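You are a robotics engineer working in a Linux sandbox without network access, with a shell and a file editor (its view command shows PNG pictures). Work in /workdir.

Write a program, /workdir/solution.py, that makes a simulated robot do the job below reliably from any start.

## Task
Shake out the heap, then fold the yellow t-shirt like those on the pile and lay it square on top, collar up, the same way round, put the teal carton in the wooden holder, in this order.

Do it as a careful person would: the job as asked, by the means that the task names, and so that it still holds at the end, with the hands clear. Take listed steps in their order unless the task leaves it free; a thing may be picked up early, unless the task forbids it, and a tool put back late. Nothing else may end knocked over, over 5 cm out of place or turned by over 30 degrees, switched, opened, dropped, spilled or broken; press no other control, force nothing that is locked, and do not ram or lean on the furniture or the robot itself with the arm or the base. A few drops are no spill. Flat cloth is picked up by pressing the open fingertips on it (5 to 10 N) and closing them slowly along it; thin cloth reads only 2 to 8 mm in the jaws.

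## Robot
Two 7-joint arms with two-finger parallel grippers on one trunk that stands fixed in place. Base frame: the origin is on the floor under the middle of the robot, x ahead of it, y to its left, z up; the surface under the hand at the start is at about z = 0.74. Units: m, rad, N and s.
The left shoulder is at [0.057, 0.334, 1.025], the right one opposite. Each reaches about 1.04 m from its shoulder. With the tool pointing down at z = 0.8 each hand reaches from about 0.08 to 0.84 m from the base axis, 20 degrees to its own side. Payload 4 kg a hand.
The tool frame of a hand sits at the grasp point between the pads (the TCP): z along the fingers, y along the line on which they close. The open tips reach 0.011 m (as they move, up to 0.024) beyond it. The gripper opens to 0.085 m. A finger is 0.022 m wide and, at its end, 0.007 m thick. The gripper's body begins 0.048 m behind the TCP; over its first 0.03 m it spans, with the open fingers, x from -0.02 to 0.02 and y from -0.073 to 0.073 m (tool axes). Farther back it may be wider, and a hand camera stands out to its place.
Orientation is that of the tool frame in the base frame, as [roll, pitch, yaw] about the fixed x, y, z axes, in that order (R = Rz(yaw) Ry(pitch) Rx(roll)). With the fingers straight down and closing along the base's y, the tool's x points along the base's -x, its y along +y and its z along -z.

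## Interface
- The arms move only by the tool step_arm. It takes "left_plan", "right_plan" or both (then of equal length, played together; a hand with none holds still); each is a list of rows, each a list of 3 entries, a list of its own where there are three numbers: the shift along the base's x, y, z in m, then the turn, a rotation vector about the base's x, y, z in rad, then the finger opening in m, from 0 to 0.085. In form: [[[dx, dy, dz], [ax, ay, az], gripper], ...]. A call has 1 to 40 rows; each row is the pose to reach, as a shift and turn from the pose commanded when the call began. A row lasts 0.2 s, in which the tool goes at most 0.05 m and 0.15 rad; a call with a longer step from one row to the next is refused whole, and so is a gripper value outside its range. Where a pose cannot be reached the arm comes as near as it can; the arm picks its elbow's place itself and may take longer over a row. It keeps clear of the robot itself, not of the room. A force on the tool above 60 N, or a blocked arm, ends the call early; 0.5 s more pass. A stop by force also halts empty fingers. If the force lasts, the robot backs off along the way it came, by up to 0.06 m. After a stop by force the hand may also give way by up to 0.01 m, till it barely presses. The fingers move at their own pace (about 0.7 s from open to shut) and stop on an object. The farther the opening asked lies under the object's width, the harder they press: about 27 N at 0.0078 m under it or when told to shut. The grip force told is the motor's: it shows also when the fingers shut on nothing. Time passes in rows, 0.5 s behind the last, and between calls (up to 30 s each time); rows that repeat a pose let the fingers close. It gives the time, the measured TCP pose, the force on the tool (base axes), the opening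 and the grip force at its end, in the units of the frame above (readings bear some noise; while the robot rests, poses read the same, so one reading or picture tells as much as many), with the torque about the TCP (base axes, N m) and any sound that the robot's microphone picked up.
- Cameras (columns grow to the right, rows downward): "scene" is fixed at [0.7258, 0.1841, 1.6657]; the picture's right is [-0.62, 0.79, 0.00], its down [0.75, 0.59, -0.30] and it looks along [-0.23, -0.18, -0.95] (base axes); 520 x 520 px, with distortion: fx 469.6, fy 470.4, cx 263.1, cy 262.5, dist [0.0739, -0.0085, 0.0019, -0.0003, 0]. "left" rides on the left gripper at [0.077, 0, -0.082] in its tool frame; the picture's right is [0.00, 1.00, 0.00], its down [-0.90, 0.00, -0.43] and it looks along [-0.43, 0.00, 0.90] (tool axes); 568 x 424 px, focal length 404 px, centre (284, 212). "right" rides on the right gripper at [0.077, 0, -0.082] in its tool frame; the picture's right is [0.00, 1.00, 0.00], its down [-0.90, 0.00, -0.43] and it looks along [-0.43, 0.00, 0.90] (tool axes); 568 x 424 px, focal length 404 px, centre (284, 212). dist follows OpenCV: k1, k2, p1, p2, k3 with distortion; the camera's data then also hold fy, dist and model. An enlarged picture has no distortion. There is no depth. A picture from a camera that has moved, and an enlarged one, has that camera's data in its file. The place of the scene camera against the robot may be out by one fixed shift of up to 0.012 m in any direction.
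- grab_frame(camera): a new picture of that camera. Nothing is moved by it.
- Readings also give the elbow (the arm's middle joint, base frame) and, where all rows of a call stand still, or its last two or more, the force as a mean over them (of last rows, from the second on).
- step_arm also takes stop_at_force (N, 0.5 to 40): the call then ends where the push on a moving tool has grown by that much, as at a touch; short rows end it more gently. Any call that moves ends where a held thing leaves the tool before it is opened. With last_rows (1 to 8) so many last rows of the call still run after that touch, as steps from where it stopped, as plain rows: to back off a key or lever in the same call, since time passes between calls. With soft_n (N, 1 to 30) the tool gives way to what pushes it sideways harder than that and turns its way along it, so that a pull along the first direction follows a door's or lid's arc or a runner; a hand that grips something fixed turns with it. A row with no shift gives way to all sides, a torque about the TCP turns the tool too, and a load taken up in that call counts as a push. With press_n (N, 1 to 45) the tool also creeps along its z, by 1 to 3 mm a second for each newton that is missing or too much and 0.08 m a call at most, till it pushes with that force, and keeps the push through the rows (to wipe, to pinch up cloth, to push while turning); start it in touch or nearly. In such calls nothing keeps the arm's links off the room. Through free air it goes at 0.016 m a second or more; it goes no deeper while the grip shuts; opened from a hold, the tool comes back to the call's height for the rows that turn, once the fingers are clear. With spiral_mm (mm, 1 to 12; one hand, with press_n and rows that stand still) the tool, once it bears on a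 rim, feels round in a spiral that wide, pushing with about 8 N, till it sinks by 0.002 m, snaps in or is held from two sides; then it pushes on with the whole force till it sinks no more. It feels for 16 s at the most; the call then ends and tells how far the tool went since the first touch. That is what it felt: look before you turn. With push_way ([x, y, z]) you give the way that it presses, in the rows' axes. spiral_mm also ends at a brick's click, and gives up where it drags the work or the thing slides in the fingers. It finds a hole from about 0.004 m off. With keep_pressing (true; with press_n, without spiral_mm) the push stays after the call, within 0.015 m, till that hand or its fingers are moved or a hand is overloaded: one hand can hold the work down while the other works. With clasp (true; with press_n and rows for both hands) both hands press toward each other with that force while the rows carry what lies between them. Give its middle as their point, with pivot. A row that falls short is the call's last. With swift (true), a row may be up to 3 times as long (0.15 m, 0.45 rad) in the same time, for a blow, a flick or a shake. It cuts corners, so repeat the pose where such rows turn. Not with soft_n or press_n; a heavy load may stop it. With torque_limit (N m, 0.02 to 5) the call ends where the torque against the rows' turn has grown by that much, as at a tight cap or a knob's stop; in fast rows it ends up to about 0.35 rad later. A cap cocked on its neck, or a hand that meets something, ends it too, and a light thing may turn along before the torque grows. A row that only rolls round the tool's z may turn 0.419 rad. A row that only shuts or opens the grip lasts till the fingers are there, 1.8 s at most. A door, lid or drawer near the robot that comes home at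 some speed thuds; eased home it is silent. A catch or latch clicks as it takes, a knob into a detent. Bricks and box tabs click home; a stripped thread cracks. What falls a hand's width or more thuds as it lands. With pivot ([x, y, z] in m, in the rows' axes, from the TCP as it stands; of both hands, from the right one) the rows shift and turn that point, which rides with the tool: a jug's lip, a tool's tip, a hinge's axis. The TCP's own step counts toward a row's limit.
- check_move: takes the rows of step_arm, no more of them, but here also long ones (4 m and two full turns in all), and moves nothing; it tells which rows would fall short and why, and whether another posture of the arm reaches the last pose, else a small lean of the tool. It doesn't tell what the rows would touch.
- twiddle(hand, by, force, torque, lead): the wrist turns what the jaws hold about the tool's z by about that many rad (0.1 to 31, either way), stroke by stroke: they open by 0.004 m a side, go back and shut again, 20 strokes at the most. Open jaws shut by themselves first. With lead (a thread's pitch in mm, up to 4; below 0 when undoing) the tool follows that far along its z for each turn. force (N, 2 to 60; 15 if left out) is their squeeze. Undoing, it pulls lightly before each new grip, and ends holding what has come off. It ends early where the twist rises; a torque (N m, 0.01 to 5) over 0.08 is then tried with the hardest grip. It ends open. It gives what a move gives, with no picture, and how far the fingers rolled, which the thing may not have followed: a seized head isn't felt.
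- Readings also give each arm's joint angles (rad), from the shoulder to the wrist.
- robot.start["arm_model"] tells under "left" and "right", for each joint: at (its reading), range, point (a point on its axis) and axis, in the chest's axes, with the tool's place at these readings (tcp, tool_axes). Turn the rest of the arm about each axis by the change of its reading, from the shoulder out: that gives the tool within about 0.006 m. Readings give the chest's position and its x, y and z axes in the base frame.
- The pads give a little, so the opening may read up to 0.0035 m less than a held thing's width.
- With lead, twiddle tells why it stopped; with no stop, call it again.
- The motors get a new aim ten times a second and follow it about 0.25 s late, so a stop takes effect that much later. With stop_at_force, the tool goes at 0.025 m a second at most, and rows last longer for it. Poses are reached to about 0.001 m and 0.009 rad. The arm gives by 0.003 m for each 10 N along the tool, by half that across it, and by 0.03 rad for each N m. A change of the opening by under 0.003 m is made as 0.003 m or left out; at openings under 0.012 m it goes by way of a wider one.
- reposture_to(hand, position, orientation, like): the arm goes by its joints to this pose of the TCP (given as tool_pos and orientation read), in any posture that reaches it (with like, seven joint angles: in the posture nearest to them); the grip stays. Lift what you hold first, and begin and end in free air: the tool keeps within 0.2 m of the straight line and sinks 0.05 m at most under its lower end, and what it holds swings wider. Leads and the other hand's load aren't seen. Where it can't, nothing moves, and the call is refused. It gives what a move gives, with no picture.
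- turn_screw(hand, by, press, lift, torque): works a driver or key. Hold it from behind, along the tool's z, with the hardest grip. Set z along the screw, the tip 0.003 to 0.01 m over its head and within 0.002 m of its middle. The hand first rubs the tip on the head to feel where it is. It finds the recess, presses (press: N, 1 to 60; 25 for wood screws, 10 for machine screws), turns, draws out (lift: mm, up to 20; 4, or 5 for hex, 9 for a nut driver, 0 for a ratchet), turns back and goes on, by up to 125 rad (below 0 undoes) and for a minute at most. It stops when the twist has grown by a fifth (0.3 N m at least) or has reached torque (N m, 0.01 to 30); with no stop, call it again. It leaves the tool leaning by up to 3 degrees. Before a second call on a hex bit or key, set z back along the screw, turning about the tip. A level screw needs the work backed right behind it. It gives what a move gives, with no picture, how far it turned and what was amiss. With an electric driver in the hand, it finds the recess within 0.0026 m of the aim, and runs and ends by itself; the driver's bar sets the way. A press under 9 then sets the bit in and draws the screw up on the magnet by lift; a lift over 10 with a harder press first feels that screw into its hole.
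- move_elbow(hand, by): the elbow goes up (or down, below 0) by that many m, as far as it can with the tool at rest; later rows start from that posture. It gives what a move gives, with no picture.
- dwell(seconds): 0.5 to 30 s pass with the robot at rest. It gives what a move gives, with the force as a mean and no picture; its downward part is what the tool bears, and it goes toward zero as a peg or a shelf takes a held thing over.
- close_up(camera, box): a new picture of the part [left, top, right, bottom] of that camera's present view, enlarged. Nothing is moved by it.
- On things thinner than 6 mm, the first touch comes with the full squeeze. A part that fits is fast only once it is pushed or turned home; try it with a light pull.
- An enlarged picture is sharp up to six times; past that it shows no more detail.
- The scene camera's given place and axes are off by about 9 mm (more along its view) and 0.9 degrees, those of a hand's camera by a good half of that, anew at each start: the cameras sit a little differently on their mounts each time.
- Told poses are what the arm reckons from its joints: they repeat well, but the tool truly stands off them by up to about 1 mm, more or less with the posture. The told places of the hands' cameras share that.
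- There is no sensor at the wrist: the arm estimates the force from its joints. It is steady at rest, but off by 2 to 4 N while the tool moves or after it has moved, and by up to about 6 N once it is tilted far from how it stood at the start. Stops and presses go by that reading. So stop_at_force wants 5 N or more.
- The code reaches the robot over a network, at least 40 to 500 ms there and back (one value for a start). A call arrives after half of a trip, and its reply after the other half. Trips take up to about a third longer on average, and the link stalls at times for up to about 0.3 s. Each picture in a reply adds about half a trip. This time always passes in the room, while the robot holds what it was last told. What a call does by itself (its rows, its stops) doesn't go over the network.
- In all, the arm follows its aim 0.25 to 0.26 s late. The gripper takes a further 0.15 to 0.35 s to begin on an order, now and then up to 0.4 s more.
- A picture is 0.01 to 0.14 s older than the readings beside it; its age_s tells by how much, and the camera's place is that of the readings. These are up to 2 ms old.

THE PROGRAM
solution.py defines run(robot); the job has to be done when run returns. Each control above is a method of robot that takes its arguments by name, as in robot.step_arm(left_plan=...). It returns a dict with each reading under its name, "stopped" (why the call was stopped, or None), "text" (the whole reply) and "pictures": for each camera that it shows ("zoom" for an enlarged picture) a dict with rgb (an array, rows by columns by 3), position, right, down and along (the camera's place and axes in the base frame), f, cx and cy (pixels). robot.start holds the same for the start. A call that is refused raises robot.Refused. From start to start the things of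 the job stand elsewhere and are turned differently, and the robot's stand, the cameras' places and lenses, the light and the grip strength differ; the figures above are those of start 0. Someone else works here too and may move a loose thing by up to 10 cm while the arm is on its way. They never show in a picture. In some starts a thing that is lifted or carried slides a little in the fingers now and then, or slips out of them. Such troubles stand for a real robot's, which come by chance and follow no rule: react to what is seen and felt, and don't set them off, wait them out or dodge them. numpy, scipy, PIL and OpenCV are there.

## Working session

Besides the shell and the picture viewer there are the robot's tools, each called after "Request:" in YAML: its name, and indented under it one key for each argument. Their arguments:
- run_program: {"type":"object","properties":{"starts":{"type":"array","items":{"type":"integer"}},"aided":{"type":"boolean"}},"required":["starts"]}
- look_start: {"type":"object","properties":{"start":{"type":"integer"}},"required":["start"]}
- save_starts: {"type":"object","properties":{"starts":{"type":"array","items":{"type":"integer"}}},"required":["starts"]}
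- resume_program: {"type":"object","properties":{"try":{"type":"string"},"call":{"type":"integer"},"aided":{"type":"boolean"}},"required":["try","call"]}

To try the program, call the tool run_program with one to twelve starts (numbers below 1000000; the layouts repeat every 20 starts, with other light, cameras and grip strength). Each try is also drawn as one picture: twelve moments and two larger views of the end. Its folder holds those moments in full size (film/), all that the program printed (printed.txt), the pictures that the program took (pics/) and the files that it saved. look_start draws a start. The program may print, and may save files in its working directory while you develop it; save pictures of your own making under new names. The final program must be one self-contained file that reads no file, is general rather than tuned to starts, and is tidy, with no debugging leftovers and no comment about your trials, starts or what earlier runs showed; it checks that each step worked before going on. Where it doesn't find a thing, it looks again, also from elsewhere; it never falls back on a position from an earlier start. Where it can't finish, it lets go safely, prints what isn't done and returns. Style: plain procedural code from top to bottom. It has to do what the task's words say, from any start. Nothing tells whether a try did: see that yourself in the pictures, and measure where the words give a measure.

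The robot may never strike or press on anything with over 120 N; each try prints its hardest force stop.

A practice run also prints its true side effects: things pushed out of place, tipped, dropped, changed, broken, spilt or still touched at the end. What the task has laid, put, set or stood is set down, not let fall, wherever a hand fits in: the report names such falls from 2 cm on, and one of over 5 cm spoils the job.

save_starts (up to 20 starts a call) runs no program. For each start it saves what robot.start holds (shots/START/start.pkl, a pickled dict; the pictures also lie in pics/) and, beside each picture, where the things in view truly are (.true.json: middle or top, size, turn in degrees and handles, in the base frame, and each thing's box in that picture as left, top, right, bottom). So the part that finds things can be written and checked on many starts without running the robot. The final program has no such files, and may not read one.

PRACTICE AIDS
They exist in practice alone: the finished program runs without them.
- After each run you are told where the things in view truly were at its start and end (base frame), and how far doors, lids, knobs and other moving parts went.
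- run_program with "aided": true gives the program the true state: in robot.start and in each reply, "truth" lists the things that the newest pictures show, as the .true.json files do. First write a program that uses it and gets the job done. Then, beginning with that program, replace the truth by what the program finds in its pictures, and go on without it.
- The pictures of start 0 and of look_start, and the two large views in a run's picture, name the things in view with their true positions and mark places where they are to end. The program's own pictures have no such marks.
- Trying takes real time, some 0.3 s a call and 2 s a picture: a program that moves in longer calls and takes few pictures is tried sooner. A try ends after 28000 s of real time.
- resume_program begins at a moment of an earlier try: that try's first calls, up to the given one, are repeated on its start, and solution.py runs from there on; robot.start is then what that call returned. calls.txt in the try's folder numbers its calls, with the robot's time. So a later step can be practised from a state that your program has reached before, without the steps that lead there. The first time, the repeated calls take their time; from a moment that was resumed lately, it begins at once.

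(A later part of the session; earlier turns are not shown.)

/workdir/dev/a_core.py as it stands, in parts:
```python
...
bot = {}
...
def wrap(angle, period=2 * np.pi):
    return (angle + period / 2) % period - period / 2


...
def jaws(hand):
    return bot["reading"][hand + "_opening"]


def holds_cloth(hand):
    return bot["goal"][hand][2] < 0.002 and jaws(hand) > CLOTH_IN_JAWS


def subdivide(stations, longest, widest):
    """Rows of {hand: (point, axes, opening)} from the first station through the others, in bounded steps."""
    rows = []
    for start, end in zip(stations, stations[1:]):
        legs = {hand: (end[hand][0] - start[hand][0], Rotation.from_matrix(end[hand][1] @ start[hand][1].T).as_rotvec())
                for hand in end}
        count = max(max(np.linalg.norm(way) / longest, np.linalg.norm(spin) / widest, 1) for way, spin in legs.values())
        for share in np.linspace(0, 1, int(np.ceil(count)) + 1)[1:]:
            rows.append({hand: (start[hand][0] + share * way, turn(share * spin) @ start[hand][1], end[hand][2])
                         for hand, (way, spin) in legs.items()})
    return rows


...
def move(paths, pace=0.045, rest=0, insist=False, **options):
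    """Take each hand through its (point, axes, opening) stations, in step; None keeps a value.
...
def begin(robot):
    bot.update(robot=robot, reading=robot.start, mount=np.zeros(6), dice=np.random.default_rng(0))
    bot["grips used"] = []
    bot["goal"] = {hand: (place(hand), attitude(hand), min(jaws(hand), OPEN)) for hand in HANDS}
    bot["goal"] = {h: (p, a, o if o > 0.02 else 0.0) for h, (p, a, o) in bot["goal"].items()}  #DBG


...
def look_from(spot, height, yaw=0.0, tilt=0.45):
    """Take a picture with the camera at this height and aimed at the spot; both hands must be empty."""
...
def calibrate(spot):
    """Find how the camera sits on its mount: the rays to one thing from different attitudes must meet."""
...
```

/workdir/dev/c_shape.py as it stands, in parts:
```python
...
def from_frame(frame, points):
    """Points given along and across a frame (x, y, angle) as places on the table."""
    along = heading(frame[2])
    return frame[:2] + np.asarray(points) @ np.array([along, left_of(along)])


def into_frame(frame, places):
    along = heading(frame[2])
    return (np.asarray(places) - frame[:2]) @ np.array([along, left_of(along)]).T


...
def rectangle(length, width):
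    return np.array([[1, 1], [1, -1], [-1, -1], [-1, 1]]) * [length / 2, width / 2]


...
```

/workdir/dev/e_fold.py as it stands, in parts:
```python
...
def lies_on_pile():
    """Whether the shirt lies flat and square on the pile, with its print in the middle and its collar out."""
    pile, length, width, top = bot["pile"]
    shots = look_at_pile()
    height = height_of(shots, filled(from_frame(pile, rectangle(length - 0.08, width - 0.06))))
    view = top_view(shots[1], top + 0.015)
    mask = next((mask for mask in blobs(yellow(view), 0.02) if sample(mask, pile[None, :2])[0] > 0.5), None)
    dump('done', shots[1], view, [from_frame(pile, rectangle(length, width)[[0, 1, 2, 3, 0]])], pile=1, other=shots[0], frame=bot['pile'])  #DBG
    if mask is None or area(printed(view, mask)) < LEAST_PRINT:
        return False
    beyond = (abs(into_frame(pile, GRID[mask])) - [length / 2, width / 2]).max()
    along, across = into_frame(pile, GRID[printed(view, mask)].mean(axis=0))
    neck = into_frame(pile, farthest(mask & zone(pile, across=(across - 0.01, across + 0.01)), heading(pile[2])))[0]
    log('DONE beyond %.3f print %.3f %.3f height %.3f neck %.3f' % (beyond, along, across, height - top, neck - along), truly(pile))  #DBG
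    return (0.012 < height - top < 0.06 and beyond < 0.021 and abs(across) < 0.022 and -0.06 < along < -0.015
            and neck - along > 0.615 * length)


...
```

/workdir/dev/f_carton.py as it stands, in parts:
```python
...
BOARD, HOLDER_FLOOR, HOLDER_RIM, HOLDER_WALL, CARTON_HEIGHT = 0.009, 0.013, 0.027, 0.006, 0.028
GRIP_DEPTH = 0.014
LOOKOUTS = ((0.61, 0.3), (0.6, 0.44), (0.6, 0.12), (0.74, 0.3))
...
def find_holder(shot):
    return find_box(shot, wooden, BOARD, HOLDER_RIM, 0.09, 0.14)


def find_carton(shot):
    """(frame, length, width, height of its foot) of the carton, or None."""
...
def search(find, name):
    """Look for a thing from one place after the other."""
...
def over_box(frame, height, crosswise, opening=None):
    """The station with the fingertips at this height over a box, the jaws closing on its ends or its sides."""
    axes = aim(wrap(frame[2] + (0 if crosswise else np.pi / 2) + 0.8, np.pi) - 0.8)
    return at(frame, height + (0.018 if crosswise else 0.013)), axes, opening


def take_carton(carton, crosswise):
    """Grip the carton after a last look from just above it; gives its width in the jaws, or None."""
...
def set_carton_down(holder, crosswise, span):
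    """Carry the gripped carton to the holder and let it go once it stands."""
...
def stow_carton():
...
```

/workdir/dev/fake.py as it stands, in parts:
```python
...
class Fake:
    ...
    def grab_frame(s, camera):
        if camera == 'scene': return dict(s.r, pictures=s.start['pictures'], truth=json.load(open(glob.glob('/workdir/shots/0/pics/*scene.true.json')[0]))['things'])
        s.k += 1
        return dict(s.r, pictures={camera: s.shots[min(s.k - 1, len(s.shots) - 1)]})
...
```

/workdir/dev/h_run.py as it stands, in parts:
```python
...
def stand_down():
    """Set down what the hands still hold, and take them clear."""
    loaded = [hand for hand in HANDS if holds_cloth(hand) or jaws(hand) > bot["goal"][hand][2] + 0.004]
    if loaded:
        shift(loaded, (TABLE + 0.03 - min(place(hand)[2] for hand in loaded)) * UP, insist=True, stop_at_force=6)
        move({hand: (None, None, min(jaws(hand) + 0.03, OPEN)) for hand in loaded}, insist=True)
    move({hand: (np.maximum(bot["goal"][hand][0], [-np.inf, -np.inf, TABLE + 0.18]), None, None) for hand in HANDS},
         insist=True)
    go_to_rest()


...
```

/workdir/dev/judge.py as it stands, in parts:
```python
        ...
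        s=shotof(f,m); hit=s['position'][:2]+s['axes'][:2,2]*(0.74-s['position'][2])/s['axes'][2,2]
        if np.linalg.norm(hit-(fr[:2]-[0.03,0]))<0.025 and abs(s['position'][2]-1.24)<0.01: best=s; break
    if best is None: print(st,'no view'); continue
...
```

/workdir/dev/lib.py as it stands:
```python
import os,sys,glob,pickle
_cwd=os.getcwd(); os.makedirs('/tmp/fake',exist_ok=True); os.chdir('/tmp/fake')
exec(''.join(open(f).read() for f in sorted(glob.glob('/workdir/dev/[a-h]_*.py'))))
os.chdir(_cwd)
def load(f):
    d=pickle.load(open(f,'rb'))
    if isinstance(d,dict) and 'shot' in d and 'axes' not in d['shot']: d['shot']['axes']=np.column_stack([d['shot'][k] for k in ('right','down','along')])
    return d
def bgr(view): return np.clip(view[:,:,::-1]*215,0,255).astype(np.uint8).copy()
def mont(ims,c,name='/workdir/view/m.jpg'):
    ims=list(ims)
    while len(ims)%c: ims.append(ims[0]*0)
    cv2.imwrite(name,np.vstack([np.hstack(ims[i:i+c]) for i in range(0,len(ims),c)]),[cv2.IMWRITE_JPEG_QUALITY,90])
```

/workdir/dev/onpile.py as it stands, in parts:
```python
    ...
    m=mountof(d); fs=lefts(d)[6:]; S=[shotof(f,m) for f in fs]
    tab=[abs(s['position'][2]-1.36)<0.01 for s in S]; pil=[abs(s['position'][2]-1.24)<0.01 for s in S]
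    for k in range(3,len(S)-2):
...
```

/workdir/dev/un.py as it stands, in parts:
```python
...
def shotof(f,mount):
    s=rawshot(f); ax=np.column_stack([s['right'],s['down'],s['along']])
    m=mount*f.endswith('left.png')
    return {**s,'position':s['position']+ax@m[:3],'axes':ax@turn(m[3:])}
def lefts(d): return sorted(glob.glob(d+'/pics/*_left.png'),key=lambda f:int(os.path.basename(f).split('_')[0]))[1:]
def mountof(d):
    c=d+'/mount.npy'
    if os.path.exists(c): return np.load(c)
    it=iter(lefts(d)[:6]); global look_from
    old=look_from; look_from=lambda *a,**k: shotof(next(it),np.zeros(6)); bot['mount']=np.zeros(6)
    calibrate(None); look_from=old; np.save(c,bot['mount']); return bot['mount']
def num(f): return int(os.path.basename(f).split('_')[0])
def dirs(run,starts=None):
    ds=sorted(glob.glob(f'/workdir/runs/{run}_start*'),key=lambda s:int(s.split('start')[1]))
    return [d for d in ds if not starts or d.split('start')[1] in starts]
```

View /workdir/view/j.jpg

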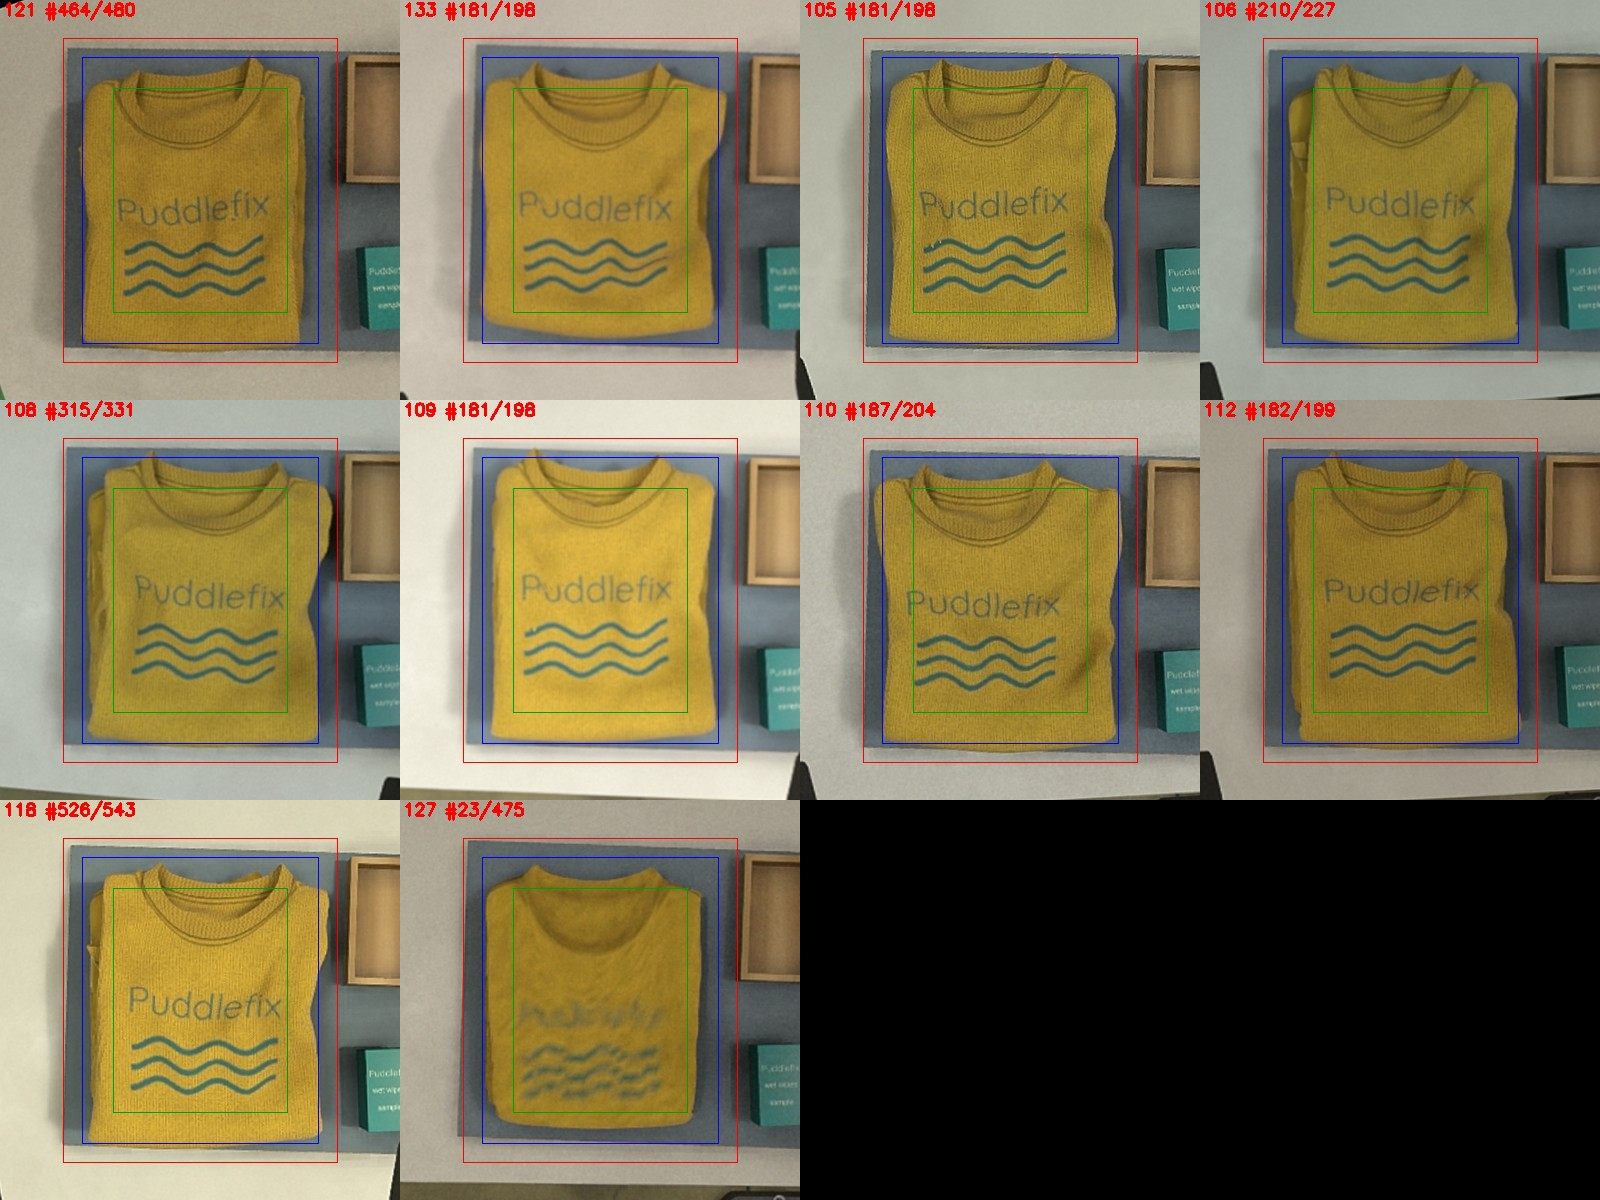

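View /workdir/view/m.jpg

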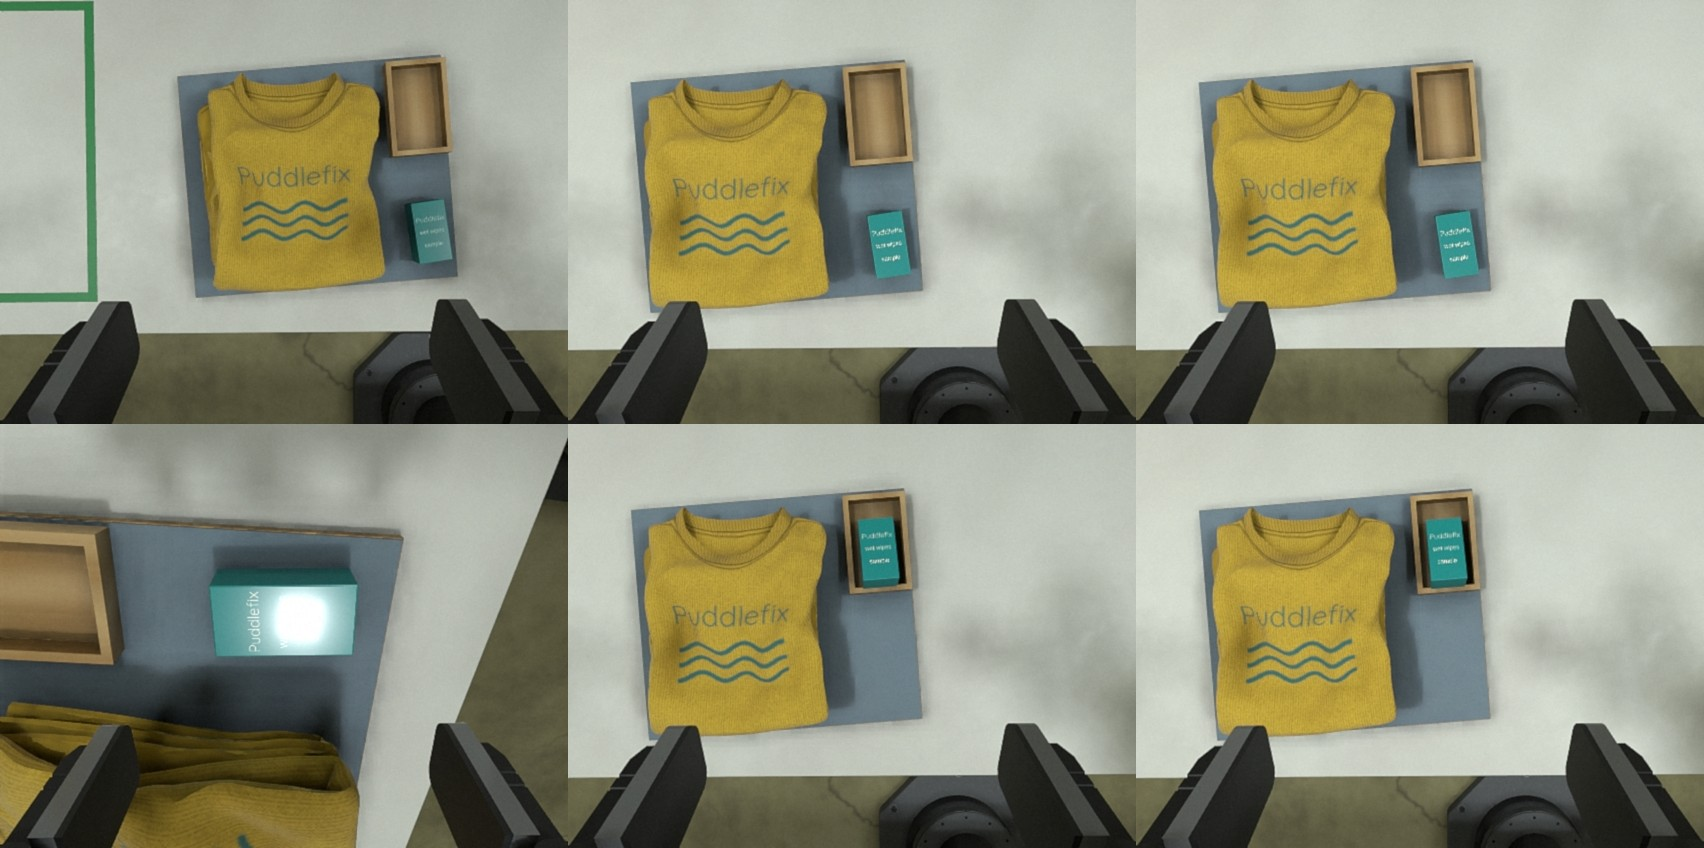

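```bash
cd /workdir; python3 dev/onpile.py 046 123 117 127 108; python3 - <<'EOF'
exec(open('/workdir/dev/un.py').read())
for st in ['123','117','127']:
    d=dirs('046',[st])[0]; m=mountof(d); print(st,np.round(m,4))
    for f in lefts(d)[6:8]+lefts(d)[-10:]:
        s=shotof(f,m); hit=s['position'][:2]+s['axes'][:2,2]*(0.74-s['position'][2])/s['axes'][2,2]
        print('  ',num(f),np.round(s['position'],3),np.round(hit,3))
EOF
```

```text
108 #166 pile 0.220 0.182 0.046 | h 0.035 beyond 0.014 x -0.006 0.003 y -0.014 0.011 print -0.041 0.006 neck 0.091 0.60 False
108 #315 pile 0.220 0.183 0.044 | h 0.034 beyond 0.020 x -0.007 0.008 y -0.020 -0.005 print -0.042 -0.007 neck 0.102 0.65 True
123 [-0.0061  0.0031  0.0124 -0.006  -0.0072 -0.0012]
   21 [0.603 0.306 1.228] [0.604 0.307]
   23 [0.64  0.459 1.228] [0.641 0.461]
   163 [0.601 0.306 1.225] [0.6   0.311]
   165 [0.637 0.459 1.225] [0.636 0.464]
   167 [ 0.575 -0.034  1.345] [ 0.632 -0.027]
   186 [0.641 0.339 1.228] [0.64 0.34]
   188 [0.642 0.459 1.227] [0.64 0.46]
   190 [0.604 0.306 1.208] [0.603 0.307]
   191 [0.604 0.306 1.208] [0.603 0.307]
   193 [0.559 0.246 0.95 ] [0.581 0.346]
   203 [0.603 0.307 1.208] [0.603 0.307]
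   204 [0.603 0.307 1.208] [0.603 0.307]
117 [-0.0027  0.0046  0.0106 -0.0005  0.0001 -0.0114]
   21 [0.603 0.303 1.23 ] [0.604 0.303]
   23 [0.567 0.422 1.228] [0.539 0.417]
   172 [0.6   0.304 1.228] [0.603 0.304]
   174 [0.564 0.423 1.226] [0.539 0.418]
   176 [ 0.574 -0.036  1.346] [ 0.636 -0.035]
   193 [0.568 0.305 1.227] [0.521 0.308]
   195 [0.566 0.427 1.228] [0.529 0.421]
   197 [0.603 0.303 1.209] [0.604 0.303]
   198 [0.603 0.303 1.209] [0.604 0.303]
   200 [0.529 0.192 0.953] [0.524 0.292]
   211 [0.604 0.303 1.209] [0.604 0.305]
   212 [0.604 0.303 1.209] [0.604 0.305]
127 [-0.0006 -0.0021  0.0079 -0.0029  0.0058 -0.0034]
   21 [0.611 0.3   1.233] [0.612 0.296]
   23 [0.585 0.417 1.232] [0.577 0.411]
   440 [0.607 0.301 1.23 ] [0.61  0.299]
   442 [0.583 0.417 1.23 ] [0.576 0.414]
   444 [ 0.58  -0.039  1.35 ] [ 0.646 -0.042]
   458 [0.59  0.296 1.228] [0.572 0.296]
   460 [0.586 0.417 1.229] [0.586 0.414]
   462 [0.609 0.301 1.209] [0.612 0.298]
   463 [0.609 0.301 1.209] [0.612 0.298]
   465 [0.548 0.178 0.949] [0.542 0.278]
   474 [0.61  0.3   1.211] [0.611 0.297]
   475 [0.61  0.3   1.211] [0.611 0.297]
```

View /workdir/view/m.jpg

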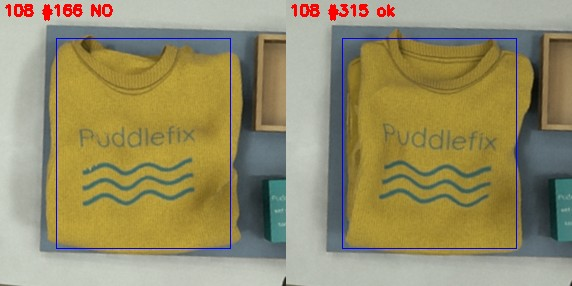

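```bash
cd /workdir; sed -i "s/abs(s\['position'\]\[2\]-1.24)<0.01/abs(s['position'][2]-1.235)<0.0175/; s/abs(s\['position'\]\[2\]-1.36)<0.01/abs(s['position'][2]-1.355)<0.02/; s/<0.025 and/<0.045 and/" dev/judge.py dev/onpile.py dev/folded.py; python3 dev/onpile.py 046 123 117 127 118; python3 dev/judge.py 046 123:0.679,0.454,-105 117:0.595,0.422,-90 127:0.612,0.41,-89 127:0.625,0.417,-93; python3 - <<'EOF'
exec(open('/workdir/dev/un.py').read())
for d in dirs('045')+dirs('046'):
    m=mountof(d); s=shotof(lefts(d)[-1],m); h=find_holder(s); c=find_carton(s)
    if h and c:
        Q=into_frame(h[0],from_frame(c[0],rectangle(*c[1:3])))
        print(d.split('start')[1],'holder',np.round(h[0],3),np.round(h[1:],3),'carton',np.round(into_frame(h[0],c[0][:2]),4),round(wrap(c[0][2]-h[0][2],np.pi),2),np.round(c[1:],3),'margin',np.round(np.array(h[1:])/2-HOLDER_WALL-abs(Q).max(0),4))
EOF
```

```text
117 #195 pile 0.220 0.182 0.040 | h 0.038 beyond 0.004 x -0.004 0.002 y 0.000 -0.004 print -0.055 -0.003 neck 0.100 0.71 True
118 #526 pile 0.220 0.182 0.048 | h 0.033 beyond 0.011 x -0.006 -0.002 y -0.011 -0.003 print -0.050 -0.004 neck 0.094 0.66 True
123 #188 pile 0.220 0.182 0.042 | h 0.032 beyond 0.010 x -0.002 0.010 y -0.001 0.001 print -0.040 0.009 neck 0.103 0.65 True
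127 #460 pile 0.220 0.182 0.043 | h 0.035 beyond 0.016 x -0.012 0.008 y 0.000 0.016 print -0.051 0.019 neck 0.110 0.73 True
100 holder [ 0.722  0.277 -0.114] [0.109 0.073] carton [ 0.0045 -0.0011] -0.04 [0.068 0.041 0.013] margin [0.0092 0.008 ]
101 holder [ 0.7    0.255 -0.359] [0.11  0.076] carton [-0.1457  0.0033] 0.08 [0.074 0.042 0.009] margin [-0.1355  0.0045]
102 holder [ 0.686  0.252 -0.091] [0.108 0.07 ] carton [ 0.0005 -0.0013] -0.01 [0.068 0.04  0.013] margin [0.0131 0.0072]
104 holder [ 0.706  0.27  -0.124] [0.108 0.071] carton [ 0.0012 -0.0019] -0.02 [0.067 0.041 0.013] margin [0.013  0.0066]
107 holder [0.687 0.251 0.   ] [0.11 0.07] carton [ 0.002 -0.002] 0.0 [0.066 0.038 0.013] margin [0.014 0.008]
111 holder [ 0.686  0.259 -0.045] [0.109 0.071] carton [0.0004 0.0003] 0.05 [0.068 0.038 0.013] margin [0.0134 0.0086]
113 holder [ 0.7    0.27  -0.197] [0.109 0.075] carton [-0.1451  0.0024] 0.07 [0.073 0.042 0.009] margin [-0.1342  0.0059]
114 holder [ 0.714  0.249 -0.213] [0.108 0.07 ] carton [ 0.0002 -0.0006] 0.02 [0.067 0.04  0.013] margin [0.0139 0.0081]
115 holder [0.719 0.274 0.077] [0.108 0.07 ] carton [ 0.0011 -0.0025] -0.01 [0.067 0.04  0.013] margin [0.0132 0.0064]
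116 holder [0.713 0.288 0.153] [0.109 0.071] carton [0.0017 0.0006] 0.0 [0.068 0.04  0.013] margin [0.0127 0.0087]
119 holder [ 0.714  0.267 -0.271] [0.109 0.072] carton [-0.0001 -0.0013] -0.01 [0.068 0.041 0.013] margin [0.0146 0.0078]
105 holder [ 0.723  0.274 -0.124] [0.108 0.071] carton [0.0011 0.0004] -0.0 [0.067 0.04  0.013] margin [0.0133 0.0094]
106 holder [ 0.69   0.277 -0.105] [0.109 0.071] carton [0.0004 0.0001] -0.04 [0.069 0.041 0.013] margin [0.0131 0.0077]
108 holder [0.717 0.272 0.069] [0.108 0.072] carton [-0.0131 -0.0016] 0.03 [0.071 0.042 0.013] margin [-0.0009  0.0066]
109 holder [0.698 0.287 0.   ] [0.108 0.07 ] carton [0.001 0.001] 0.0 [0.066 0.04  0.013] margin [0.014 0.008]
110 holder [ 0.686  0.271 -0.077] [0.109 0.071] carton [-0.0002 -0.0008] 0.01 [0.068 0.041 0.013] margin [0.014  0.0079]
112 holder [ 0.689  0.253 -0.062] [0.109 0.071] carton [0.0007 0.0009] 0.0 [0.068 0.039 0.013] margin [0.0136 0.0087]
117 holder [0.667 0.257 0.   ] [0.106 0.07 ] carton [0.002 0.   ] 0.0 [0.066 0.038 0.013] margin [0.012 0.01 ]
118 holder [ 0.707  0.272 -0.049] [0.109 0.072] carton [0.003  0.0011] -0.01 [0.068 0.041 0.013] margin [0.0116 0.0084]
121 holder [ 0.703  0.257 -0.364] [0.11  0.072] carton [0.0031 0.0007] -0.0 [0.068 0.041 0.013] margin [0.0116 0.0089]
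123 holder [ 0.706  0.274 -0.285] [0.108 0.071] carton [-0.001  -0.0011] -0.01 [0.067 0.04  0.013] margin [0.0133 0.0081]
127 holder [ 0.688  0.252 -0.024] [0.109 0.07 ] carton [-0.0025  0.0054] 0.02 [0.068 0.038 0.013] margin [0.0114 0.0036]
133 holder [ 0.699  0.272 -0.187] [0.109 0.071] carton [ 0.0027 -0.0015] -0.01 [0.068 0.041 0.013] margin [0.0112 0.0072]
```

View /workdir/view/m.jpg

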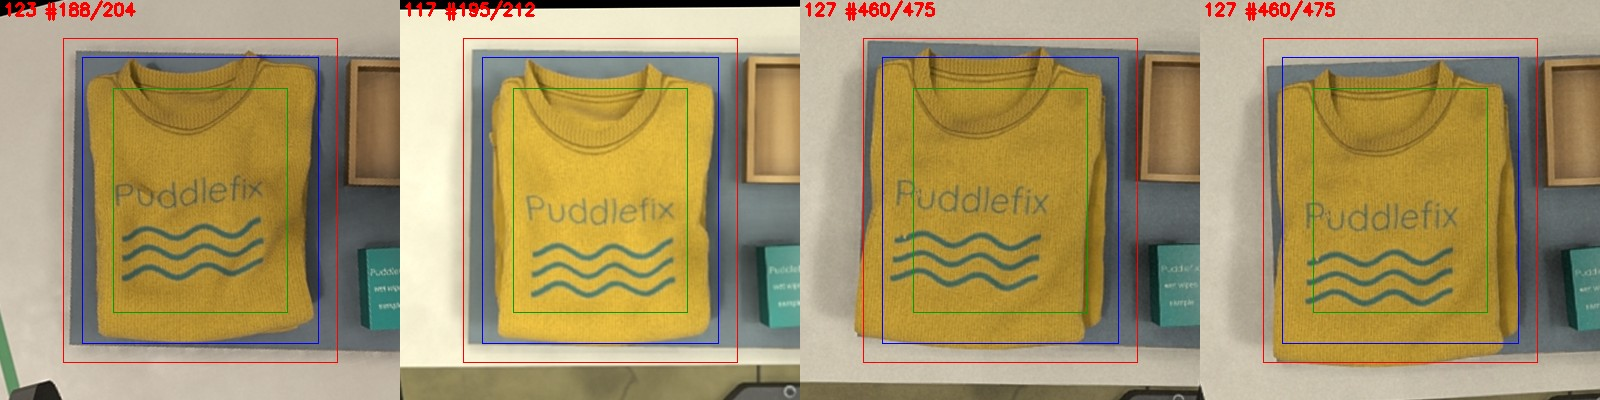

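```bash
cd /workdir; cat dev/mk.sh; cat dev/cart.py; sed -n '/^def over_box/,$p' dev/f_carton.py
```

```text
#!/bin/bash
cd /workdir; cat dev/[a-h]_*.py "$@" > solution.py
exec(open('/workdir/dev/lib.py').read())
ims=[]; n=0; errs=[]; herr=[]
for f in sorted(sum([glob.glob(f'/workdir/runs/{r}_start*/*look.pkl') for r in sys.argv[1:]],[])):
    d=load(f); s=d['shot']; t=d['truth'].get('teal carton'); 
    if not t: continue
    n+=1
    c=find_carton(s); e=None if c is None else np.linalg.norm(c[0][:2]-t['centre'][:2]); da=None if c is None else wrap(c[0][2]-np.radians(t['yaw']+90),np.pi)
    hh=d['truth'].get('wooden holder'); h=find_holder(s) if s['position'][2]>1.15 else 0
    if h and hh: herr.append(np.linalg.norm(h[0][:2]-hh['top'][:2]))
    if c is not None: errs.append((e,abs(da)))
    if c is None or e>0.005 or abs(da)>0.12 or h is None:
        v=top_view(s,0.03); q=np.round(to_view(np.array(t['centre'][:2]))).astype(int)
        a=bgr(v); m=teal(v); b=a.copy(); b[m]=(255,0,255); b[wooden(v)]=(0,255,0)
        cr=lambda i:cv2.resize(np.pad(i,((60,60),(60,60),(0,0)))[q[1]+10:q[1]+110,q[0]+10:q[0]+110],(200,200),interpolation=cv2.INTER_NEAREST)
        a,b=cr(a),cr(b); cv2.putText(a,f[14:17]+' '+f.split('start')[1][:5]+' %s %s'%(e and round(e,3),'noH' if h is None else ''),(2,12),0,0.45,(0,0,255),1); ims+=[a,b]
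print(n,len(ims)//2,'carton',np.round(np.percentile(errs,[50,90,100],axis=0),3).tolist(),'holder',np.round(np.percentile(herr,[50,90,100]),4))
if ims: mont(ims[:80],10)
def over_box(frame, height, crosswise, opening=None):
    """The station with the fingertips at this height over a box, the jaws closing on its ends or its sides."""
    axes = aim(wrap(frame[2] + (0 if crosswise else np.pi / 2) + 0.8, np.pi) - 0.8)
    return at(frame, height + (0.018 if crosswise else 0.013)), axes, opening


def take_carton(carton, crosswise):
    """Grip the carton after a last look from just above it; gives its width in the jaws, or None."""
    for _ in range(4):
        move({"left": over_box(carton[0], 0.125, crosswise, OPEN)}, pace=0.09, rest=1)
        shot = picture()
        before, carton = carton, find_carton(shot) or (carton if still_there(shot, carton) else None)
        dump('look', shot, top_view(shot, 0.037), [from_frame(carton[0], rectangle(*carton[1:3])[[0, 1, 2, 3, 0]])] if carton else [], pile=1)  #DBG
        log('CARTON', before, carton, bot['truth'].get('teal carton'))  #DBG
        if carton is None:
            return None
        if np.linalg.norm(carton[0][:2] - before[0][:2]) < 0.02:
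            break
    frame, length, width, foot = carton
    span, top = width if crosswise else length, foot + CARTON_HEIGHT
    move({"left": over_box(frame, top + 0.012, crosswise, min(span + 0.02, OPEN))})
    if not move({"left": over_box(frame, top - GRIP_DEPTH, crosswise)}, pace=0.005, stop_at_force=8):
        move({"left": (None, None, span - 0.01)})
        if abs(jaws("left") - span) < 0.007:
            return jaws("left")
    move({"left": (None, None, OPEN)})
    shift(["left"], 0.1 * UP)
    return None


def set_carton_down(holder, crosswise, span):
    """Carry the gripped carton to the holder and let it go once it stands."""
    tips = CARTON_HEIGHT - GRIP_DEPTH
    shift(["left"], 0.035 * UP, pace=0.02)
    move({"left": over_box(holder, HOLDER_RIM + tips + 0.017, crosswise)}, pace=0.03)
    if jaws("left") > span - 0.003:
        move({"left": over_box(holder, HOLDER_FLOOR + tips - 0.004, crosswise)}, pace=0.003, stop_at_force=5)
    move({"left": (None, None, min(span + 0.012, OPEN))})
    shift(["left"], 0.1 * UP)


def stow_carton():
    for attempt in range(7):
        holder, length, width = search(find_holder, "holder")
        carton = find_carton(picture()) or search(find_carton, "carton")
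        log('HOLDER', holder, length, width, bot['truth'].get('wooden holder'), carton)  #DBG
        corners_in_holder = into_frame(holder, from_frame(carton[0], rectangle(*carton[1:3])))
        if np.all(abs(corners_in_holder) < np.array([length, width]) / 2 - HOLDER_WALL + 0.002):
            return
        ends = from_frame(carton[0], [[way * (carton[1] / 2 + 0.012), 0] for way in (-1, 1)])
        hemmed_in = np.all(abs(into_frame(holder, ends)) < np.array([length, width]) / 2 + 0.01, axis=1).any()
        crosswise = hemmed_in != (attempt in (3, 4))
        span = take_carton(carton, crosswise)
        if span:
            set_carton_down(holder, crosswise, span)
    raise Failed("the carton will not go into the holder")
```

```bash
cd /workdir; python3 - <<'EOF'
def rep(f,a,b):
    p='/workdir/dev/'+f; s=open(p).read()
    assert s.count(a)==1,(f,a,s.count(a))
    open(p,'w').write(s.replace(a,b))
rep('f_carton.py','''    if not move({"left": over_box(frame, top - GRIP_DEPTH, crosswise)}, pace=0.005, stop_at_force=8):
''','''    tips = max(top - GRIP_DEPTH, HOLDER_RIM + 0.004 if foot == HOLDER_FLOOR else 0)
    if not move({"left": over_box(frame, tips, crosswise)}, pace=0.005, stop_at_force=8):
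''')
rep('f_carton.py','''np.array([length, width]) / 2 - HOLDER_WALL + 0.002):''','''np.array([length, width]) / 2 - HOLDER_WALL - 0.003):''')
rep('f_carton.py','''def stow_carton():
''','''def stow_carton():
    """Put the carton in the middle of the holder; one that touches a wall may be propped on it, and is set anew."""
''')
rep('e_fold.py','beyond < 0.021 and abs(across) < 0.022','beyond < 0.019 and abs(across) < 0.014')
EOF
cat > /tmp/x_carton.py <<'EOF'


def run(robot):
    begin(robot)
    calibrate(LOOKOUTS[0])
    stow_carton()
    stand_down()
EOF
bash dev/mk.sh /tmp/x_carton.py; for s in 108 109 127; do tail -14 runs/046_start$s/calls.txt | awk '{printf "%s %.1f %s; ",$1,$2-p,$4; p=$2}'; echo; done
```

```text
274 701.3 step_arm; 275 0.3 grab_frame; 276 1.5 step_arm; 277 2.7 step_arm; 278 2.1 step_arm; 279 1.1 step_arm; 280 2.0 step_arm; 281 1.4 step_arm; 282 1.5 step_arm; 283 2.6 step_arm; 284 0.3 grab_frame; 285 0.5 grab_frame; 286 1.3 step_arm; 287 1.4 step_arm; 
150 383.6 grab_frame; 151 1.3 step_arm; 152 1.9 step_arm; 153 2.0 step_arm; 154 1.1 step_arm; 155 1.8 step_arm; 156 3.4 step_arm; 157 1.3 step_arm; 158 1.2 step_arm; 159 2.6 step_arm; 160 0.2 grab_frame; 161 0.3 grab_frame; 162 1.1 step_arm; 163 1.3 step_arm; 
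411 996.2 step_arm; 412 0.1 grab_frame; 413 1.4 step_arm; 414 1.9 step_arm; 415 1.5 step_arm; 416 1.1 step_arm; 417 1.7 step_arm; 418 1.1 step_arm; 419 2.0 step_arm; 420 2.6 step_arm; 421 0.1 grab_frame; 422 0.4 grab_frame; 423 1.9 step_arm; 424 1.2 step_arm; 
```

Request:
resume_program:
  try: "046_start108"
  call: 285
  aided: true

```text
start 108: the program ran to its end; ended at 737 s after 17 calls; force stops 0; side effects: teal carton was let fall 3 cm into its place; picture: runs/047_start108/film.png
truly, at the start (base frame, m): yellow t-shirt middle [0.674, 0.067, 0.772], its own corners (two of the hem, then the upper outer ends) [[0.67, 0.146, 0.741], [0.679, 0.074, 0.741], [0.576, 0.018, 0.741], [0.751, 0.122, 0.741]], the middle of its top edge [0.652, -0.017, 0.745], 20% lying open; teal carton middle [0.57, 0.261, 0.763], turned -82.0 degrees; wooden holder top [0.715, 0.271, 0.753], turned -86.0 degrees; folded yellow t-shirt middle [0.628, 0.428, 0.78], turned -85.0 degrees; pile board middle [0.636, 0.388, 0.753], turned -86.0 degrees; folded yellow t-shirt middle [0.64, 0.436, 0.759], turned -87.0 degrees
truly, at the end (base frame, m): yellow t-shirt middle [0.596, 0.408, 0.806], its own corners (two of the hem, then the upper outer ends) [[0.659, 0.466, 0.809], [0.693, 0.397, 0.799], [0.601, 0.435, 0.795], [0.645, 0.386, 0.807]], the middle of its top edge [0.663, 0.382, 0.817], 23% lying open; teal carton middle [0.716, 0.274, 0.767], turned -85.0 degrees; wooden holder top [0.715, 0.271, 0.753], turned -86.0 degrees; folded yellow t-shirt middle [0.628, 0.428, 0.78], turned -85.0 degrees; folded yellow t-shirt middle [0.64, 0.436, 0.759], turned -87.0 degrees; pile board middle [0.636, 0.388, 0.753], turned -86.0 degrees
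```

```bash
cd /workdir; cat > /tmp/x_read.py <<'EOF'


def run(robot):
    print(robot.start["text"])
    print(robot.start["stopped"])
    robot.grab_frame(camera="left")
    robot.grab_frame(camera="scene")
EOF
bash dev/mk.sh /tmp/x_read.py; head -3 runs/047_start108/calls.txt; cat runs/047_start108/log.txt | head -20 | cut -c1-200
```

```text
1 7.9 s reposture_to
2 15.6 s reposture_to
3 18.4 s step_arm
  rows 7 gap 0.375
  l t=718.3 w2 [0.6   0.265 1.093] e0.000 r0.01 0.0853 [-2.4, -0.1, 1.0] [0.6, 0.6, 0.4, 1.0, 0.2, 1.5, -1.5] 
  r t=718.3 w2 [ 0.52 -0.35  1.03] e0.000 r0.01 0.0853 [0.5, 0.6, -0.4] [-0.1, 0.3, 0.0, 1.6, -0.0, 1.1, 0.1] 
  rows 5 gap 0.375
  l t=720.6 w1 [0.621 0.311 0.944] e0.000 r0.00 0.0853 [-2.4, 0.5, 1.1] [0.2, 0.6, 0.1, 1.4, 0.1, 1.0, -0.9] 
  r t=720.6 w1 [ 0.52 -0.35  1.03] e0.001 r0.01 0.0853 [1.1, 0.6, -0.9] [-0.1, 0.3, 0.0, 1.6, -0.0, 1.1, 0.1] 
  rows 6 gap 0.509
  l t=723.0 w1 [0.671 0.3   1.011] e0.000 r0.01 0.0853 [-2.7, 1.5, 0.5] [-0.2, 0.7, -0.6, 1.0, 0.4, 1.4, -0.3] 
  r t=723.0 w1 [ 0.52 -0.35  1.03] e0.000 r0.01 0.0853 [1.0, 0.4, -1.0] [-0.1, 0.3, 0.0, 1.6, -0.0, 1.1, 0.1] 
  rows 4 gap 0.517
  l t=725.3 w1 [0.555 0.3   1.132] e0.000 r0.01 0.0853 [-2.4, 0.7, 0.8] [-0.5, 0.2, -0.7, 1.5, 0.2, 1.0, -0.2] 
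  r t=725.3 w1 [ 0.52 -0.35  1.03] e0.000 r0.01 0.0853 [-0.3, 0.5, 0.4] [-0.1, 0.3, 0.0, 1.6, -0.0, 1.1, 0.1] 
  rows 7 gap 0.518
  l t=728.1 w1 [0.591 0.347 1.031] e0.000 r0.01 0.0853 [-1.1, 2.8, 0.8] [-0.9, 1.0, -1.6, 1.3, 0.7, 1.3, 0.8] 
  r t=728.1 w1 [ 0.52 -0.35  1.03] e0.000 r0.01 0.0853 [0.7, 0.2, -0.1] [-0.1, 0.3, 0.0, 1.6, -0.0, 1.1, 0.1] 
  rows 4 gap 0.469
  l t=730.1 w1 [0.612 0.276 0.911] e0.001 r0.00 0.0853 [-0.7, 1.6, -0.1] [-0.5, 1.0, -1.3, 1.3, 0.9, 1.4, 0.8] 
  r t=730.1 w1 [ 0.52 -0.35  1.03] e0.000 r0.01 0.0853 [0.3, 0.5, -1.5] [-0.1, 0.3, 0.0, 1.6, -0.0, 1.1, 0.1] 
CAL [ 0.5 -2.4  1.  -0.9 -2.2  4.1] 1472 1119
  rows 8 gap 0.469
```

Request:
resume_program:
  try: "046_start108"
  call: 280

```text
start 108: the program ran to its end; ended at 710 s after 2 calls; force stops 0; side effects: tee sample is still touched; picture: runs/048_start108/film.png
truly, at the start (base frame, m): yellow t-shirt middle [0.674, 0.067, 0.772], its own corners (two of the hem, then the upper outer ends) [[0.67, 0.146, 0.741], [0.679, 0.074, 0.741], [0.576, 0.018, 0.741], [0.751, 0.122, 0.741]], the middle of its top edge [0.652, -0.017, 0.745], 20% lying open; teal carton middle [0.57, 0.261, 0.763], turned -82.0 degrees; wooden holder top [0.715, 0.271, 0.753], turned -86.0 degrees; folded yellow t-shirt middle [0.628, 0.428, 0.78], turned -85.0 degrees; pile board middle [0.636, 0.388, 0.753], turned -86.0 degrees; folded yellow t-shirt middle [0.64, 0.436, 0.759], turned -87.0 degrees
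truly, at the end (base frame, m): yellow t-shirt middle [0.596, 0.408, 0.806], its own corners (two of the hem, then the upper outer ends) [[0.659, 0.466, 0.809], [0.693, 0.397, 0.799], [0.601, 0.435, 0.795], [0.645, 0.386, 0.807]], the middle of its top edge [0.663, 0.382, 0.817], 23% lying open; teal carton middle [0.715, 0.274, 0.794], turned -86.0 degrees; wooden holder top [0.715, 0.271, 0.753], turned -86.0 degrees; pile board middle [0.636, 0.388, 0.753], turned -86.0 degrees; folded yellow t-shirt middle [0.628, 0.428, 0.78], turned -85.0 degrees; folded yellow t-shirt middle [0.64, 0.436, 0.759], turned -87.0 degrees
time: 709.4
left_tool_pos: [0.716, 0.2729, 0.8108]
left_orientation: [-3.142, 0.007, -1.505]
left_wrist_force: [-3.3, -0.2, -0.1]
left_wrist_torque: [-0.12, -0.52, -0.08]
left_opening: 0.0689
left_gripper_force: 36.8
left_joint angles: [-0.204, 1.222, -0.96, 0.864, 0.908, 1.388, 1.021]
left_elbow: [0.444, 0.4181, 1.1739]
right_tool_pos: [0.5199, -0.3501, 1.0302]
right_orientation: [-3.137, -0.152, 0.003]
right_wrist_force: [-1.0, 1.0, -0.5]
right_wrist_torque: [-0.17, 0.0, -0.12]
right_opening: 0.0853
right_gripper_force: 0.1
right_joint angles: [-0.056, 0.274, -0.002, 1.6, -0.016, 1.117, 0.065]
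right_elbow: [0.1729, -0.342, 1.4299]
left joints allow a turn about the tool's z of: [2.094, -4.712]
chest position: [0.0001, 0.0, 1.0248]
chest axes: [[1.0, -0.0001, 0.0], [0.0001, 1.0, 0.0], [0.0, 0.0, 1.0]]
None
```

```bash
cd /workdir; python3 - <<'EOF'
def rep(f,a,b):
    p='/workdir/dev/'+f; s=open(p).read()
    assert s.count(a)==1,(f,a,s.count(a))
    open(p,'w').write(s.replace(a,b))
rep('f_carton.py','''    if jaws("left") > span - 0.003:
''','''    if holds_solid("left"):
''')
rep('a_core.py','''def subdivide(''','''def holds_solid(hand):
    return jaws(hand) > bot["goal"][hand][2] + 0.003


def subdivide(''')
rep('h_run.py','holds_cloth(hand) or jaws(hand) > bot["goal"][hand][2] + 0.004]','holds_cloth(hand) or holds_solid(hand)]')
rep('f_carton.py','''        if abs(jaws("left") - span) < 0.007:''','''        if holds_solid("left") and jaws("left") < span + 0.007:''')
EOF
cat > /tmp/x_stage.py <<'EOF'


def run(robot):
    begin(robot)
    bot["goal"]["left"] = (*bot["goal"]["left"][:2], 0.058)
    H = np.array([0.715, 0.271, np.radians(4)])
    crosswise, span = False, 0.069
    for k, (along, across, spin) in enumerate(((-0.019, 0, 0), (0, -0.014, 0), (0.022, 0.004, 0.1), (0, 0, 0.7), (0.008, 0.007, 0))):
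        if k:
            c = search(find_carton, "carton"); crosswise = True
            span = take_carton(c, True)
            if not span:
                print('staging grip failed'); continue
        set_carton_down(np.append(from_frame(H, [along, across]), H[2] + spin), crosswise, span)
        if not k:
            calibrate(LOOKOUTS[0])
        look_from(LOOKOUTS[0], 0.48)
        print(k, 'staged', bot['truth'].get('teal carton'), bot['reading']['time'])
        try:
            stow_carton()
        except Failed as e:
            print(e)
        print(k, 'after', bot['truth'].get('teal carton'), bot['reading']['time'])
    stand_down()
EOF
bash dev/mk.sh /tmp/x_stage.py; grep -n "1000" solution.py
```

```text
335:    log('CAL', np.round(mount * 1000, 1), on_table.sum(), np.sum(abs(gaps(mount)) < 0.001))  #DBG
852:        if bot["reading"]["time"] > 1000: raise Failed("time")  #DBG
```

Request:
resume_program:
  try: "046_start108"
  call: 280
  aided: true

```text
start 108: the program ran to its end; ended at 902 s after 137 calls; force stops 0; side effects: none; picture: runs/049_start108/film.png
truly, at the start (base frame, m): yellow t-shirt middle [0.674, 0.067, 0.772], its own corners (two of the hem, then the upper outer ends) [[0.67, 0.146, 0.741], [0.679, 0.074, 0.741], [0.576, 0.018, 0.741], [0.751, 0.122, 0.741]], the middle of its top edge [0.652, -0.017, 0.745], 20% lying open; teal carton middle [0.57, 0.261, 0.763], turned -82.0 degrees; wooden holder top [0.715, 0.271, 0.753], turned -86.0 degrees; folded yellow t-shirt middle [0.628, 0.428, 0.78], turned -85.0 degrees; pile board middle [0.636, 0.388, 0.753], turned -86.0 degrees; folded yellow t-shirt middle [0.64, 0.436, 0.759], turned -87.0 degrees
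truly, at the end (base frame, m): yellow t-shirt middle [0.597, 0.407, 0.806], its own corners (two of the hem, then the upper outer ends) [[0.66, 0.466, 0.809], [0.694, 0.396, 0.799], [0.602, 0.435, 0.795], [0.645, 0.384, 0.807]], the middle of its top edge [0.664, 0.381, 0.817], 23% lying open; teal carton middle [0.717, 0.27, 0.767], turned 95.0 degrees; wooden holder top [0.715, 0.27, 0.753], turned -86.0 degrees; folded yellow t-shirt middle [0.629, 0.427, 0.78], turned -85.0 degrees; folded yellow t-shirt middle [0.641, 0.435, 0.759], turned -87.0 degrees; pile board middle [0.637, 0.387, 0.753], turned -86.0 degrees
0 staged {'name': 'teal carton', 'centre': [0.698, 0.27, 0.774], 'size': [0.038, 0.07, 0.028], 'yaw': -86.0, 'tilt': 12, 'foot_top_z': [0.753, 0.795]} 736.6
the holder is nowhere to be seen
0 after {'name': 'teal carton', 'centre': [0.698, 0.27, 0.774], 'size': [0.038, 0.07, 0.028], 'yaw': -86.0, 'tilt': 12, 'foot_top_z': [0.753, 0.795]} 745.5
1 staged {'name': 'teal carton', 'centre': [0.717, 0.263, 0.774], 'size': [0.038, 0.07, 0.028], 'yaw': -88.0, 'tilt': 25, 'foot_top_z': [0.753, 0.794]} 764.7
1 after {'name': 'teal carton', 'centre': [0.723, 0.27, 0.767], 'size': [0.038, 0.07, 0.028], 'yaw': -86.0, 'tilt': 0, 'foot_top_z': [0.753, 0.781]} 790.5
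2 staged {'name': 'teal carton', 'centre': [0.737, 0.277, 0.775], 'size': [0.038, 0.07, 0.028], 'yaw': -81.0, 'tilt': 13, 'foot_top_z': [0.753, 0.797]} 810.6
the holder is nowhere to be seen
2 after {'name': 'teal carton', 'centre': [0.737, 0.277, 0.775], 'size': [0.038, 0.07, 0.028], 'yaw': -81.0, 'tilt': 13, 'foot_top_z': [0.753, 0.797]} 819.7
3 staged {'name': 'teal carton', 'centre': [0.719, 0.275, 0.781], 'size': [0.038, 0.07, 0.028], 'yaw': -46.0, 'tilt': 0, 'foot_top_z': [0.767, 0.795]} 842.3
the holder is nowhere to be seen
3 after {'name': 'teal carton', 'centre': [0.719, 0.275, 0.781], 'size': [0.038, 0.07, 0.028], 'yaw': -46.0, 'tilt': 0, 'foot_top_z': [0.767, 0.795]} 851.4
4 staged {'name': 'teal carton', 'centre': [0.723, 0.278, 0.767], 'size': [0.038, 0.07, 0.028], 'yaw': 92.0, 'tilt': 0, 'foot_top_z': [0.753, 0.781]} 877.7
4 after {'name': 'teal carton', 'centre': [0.717, 0.27, 0.767], 'size': [0.038, 0.07, 0.028], 'yaw': 95.0, 'tilt': 0, 'foot_top_z': [0.753, 0.781]} 898.0
```

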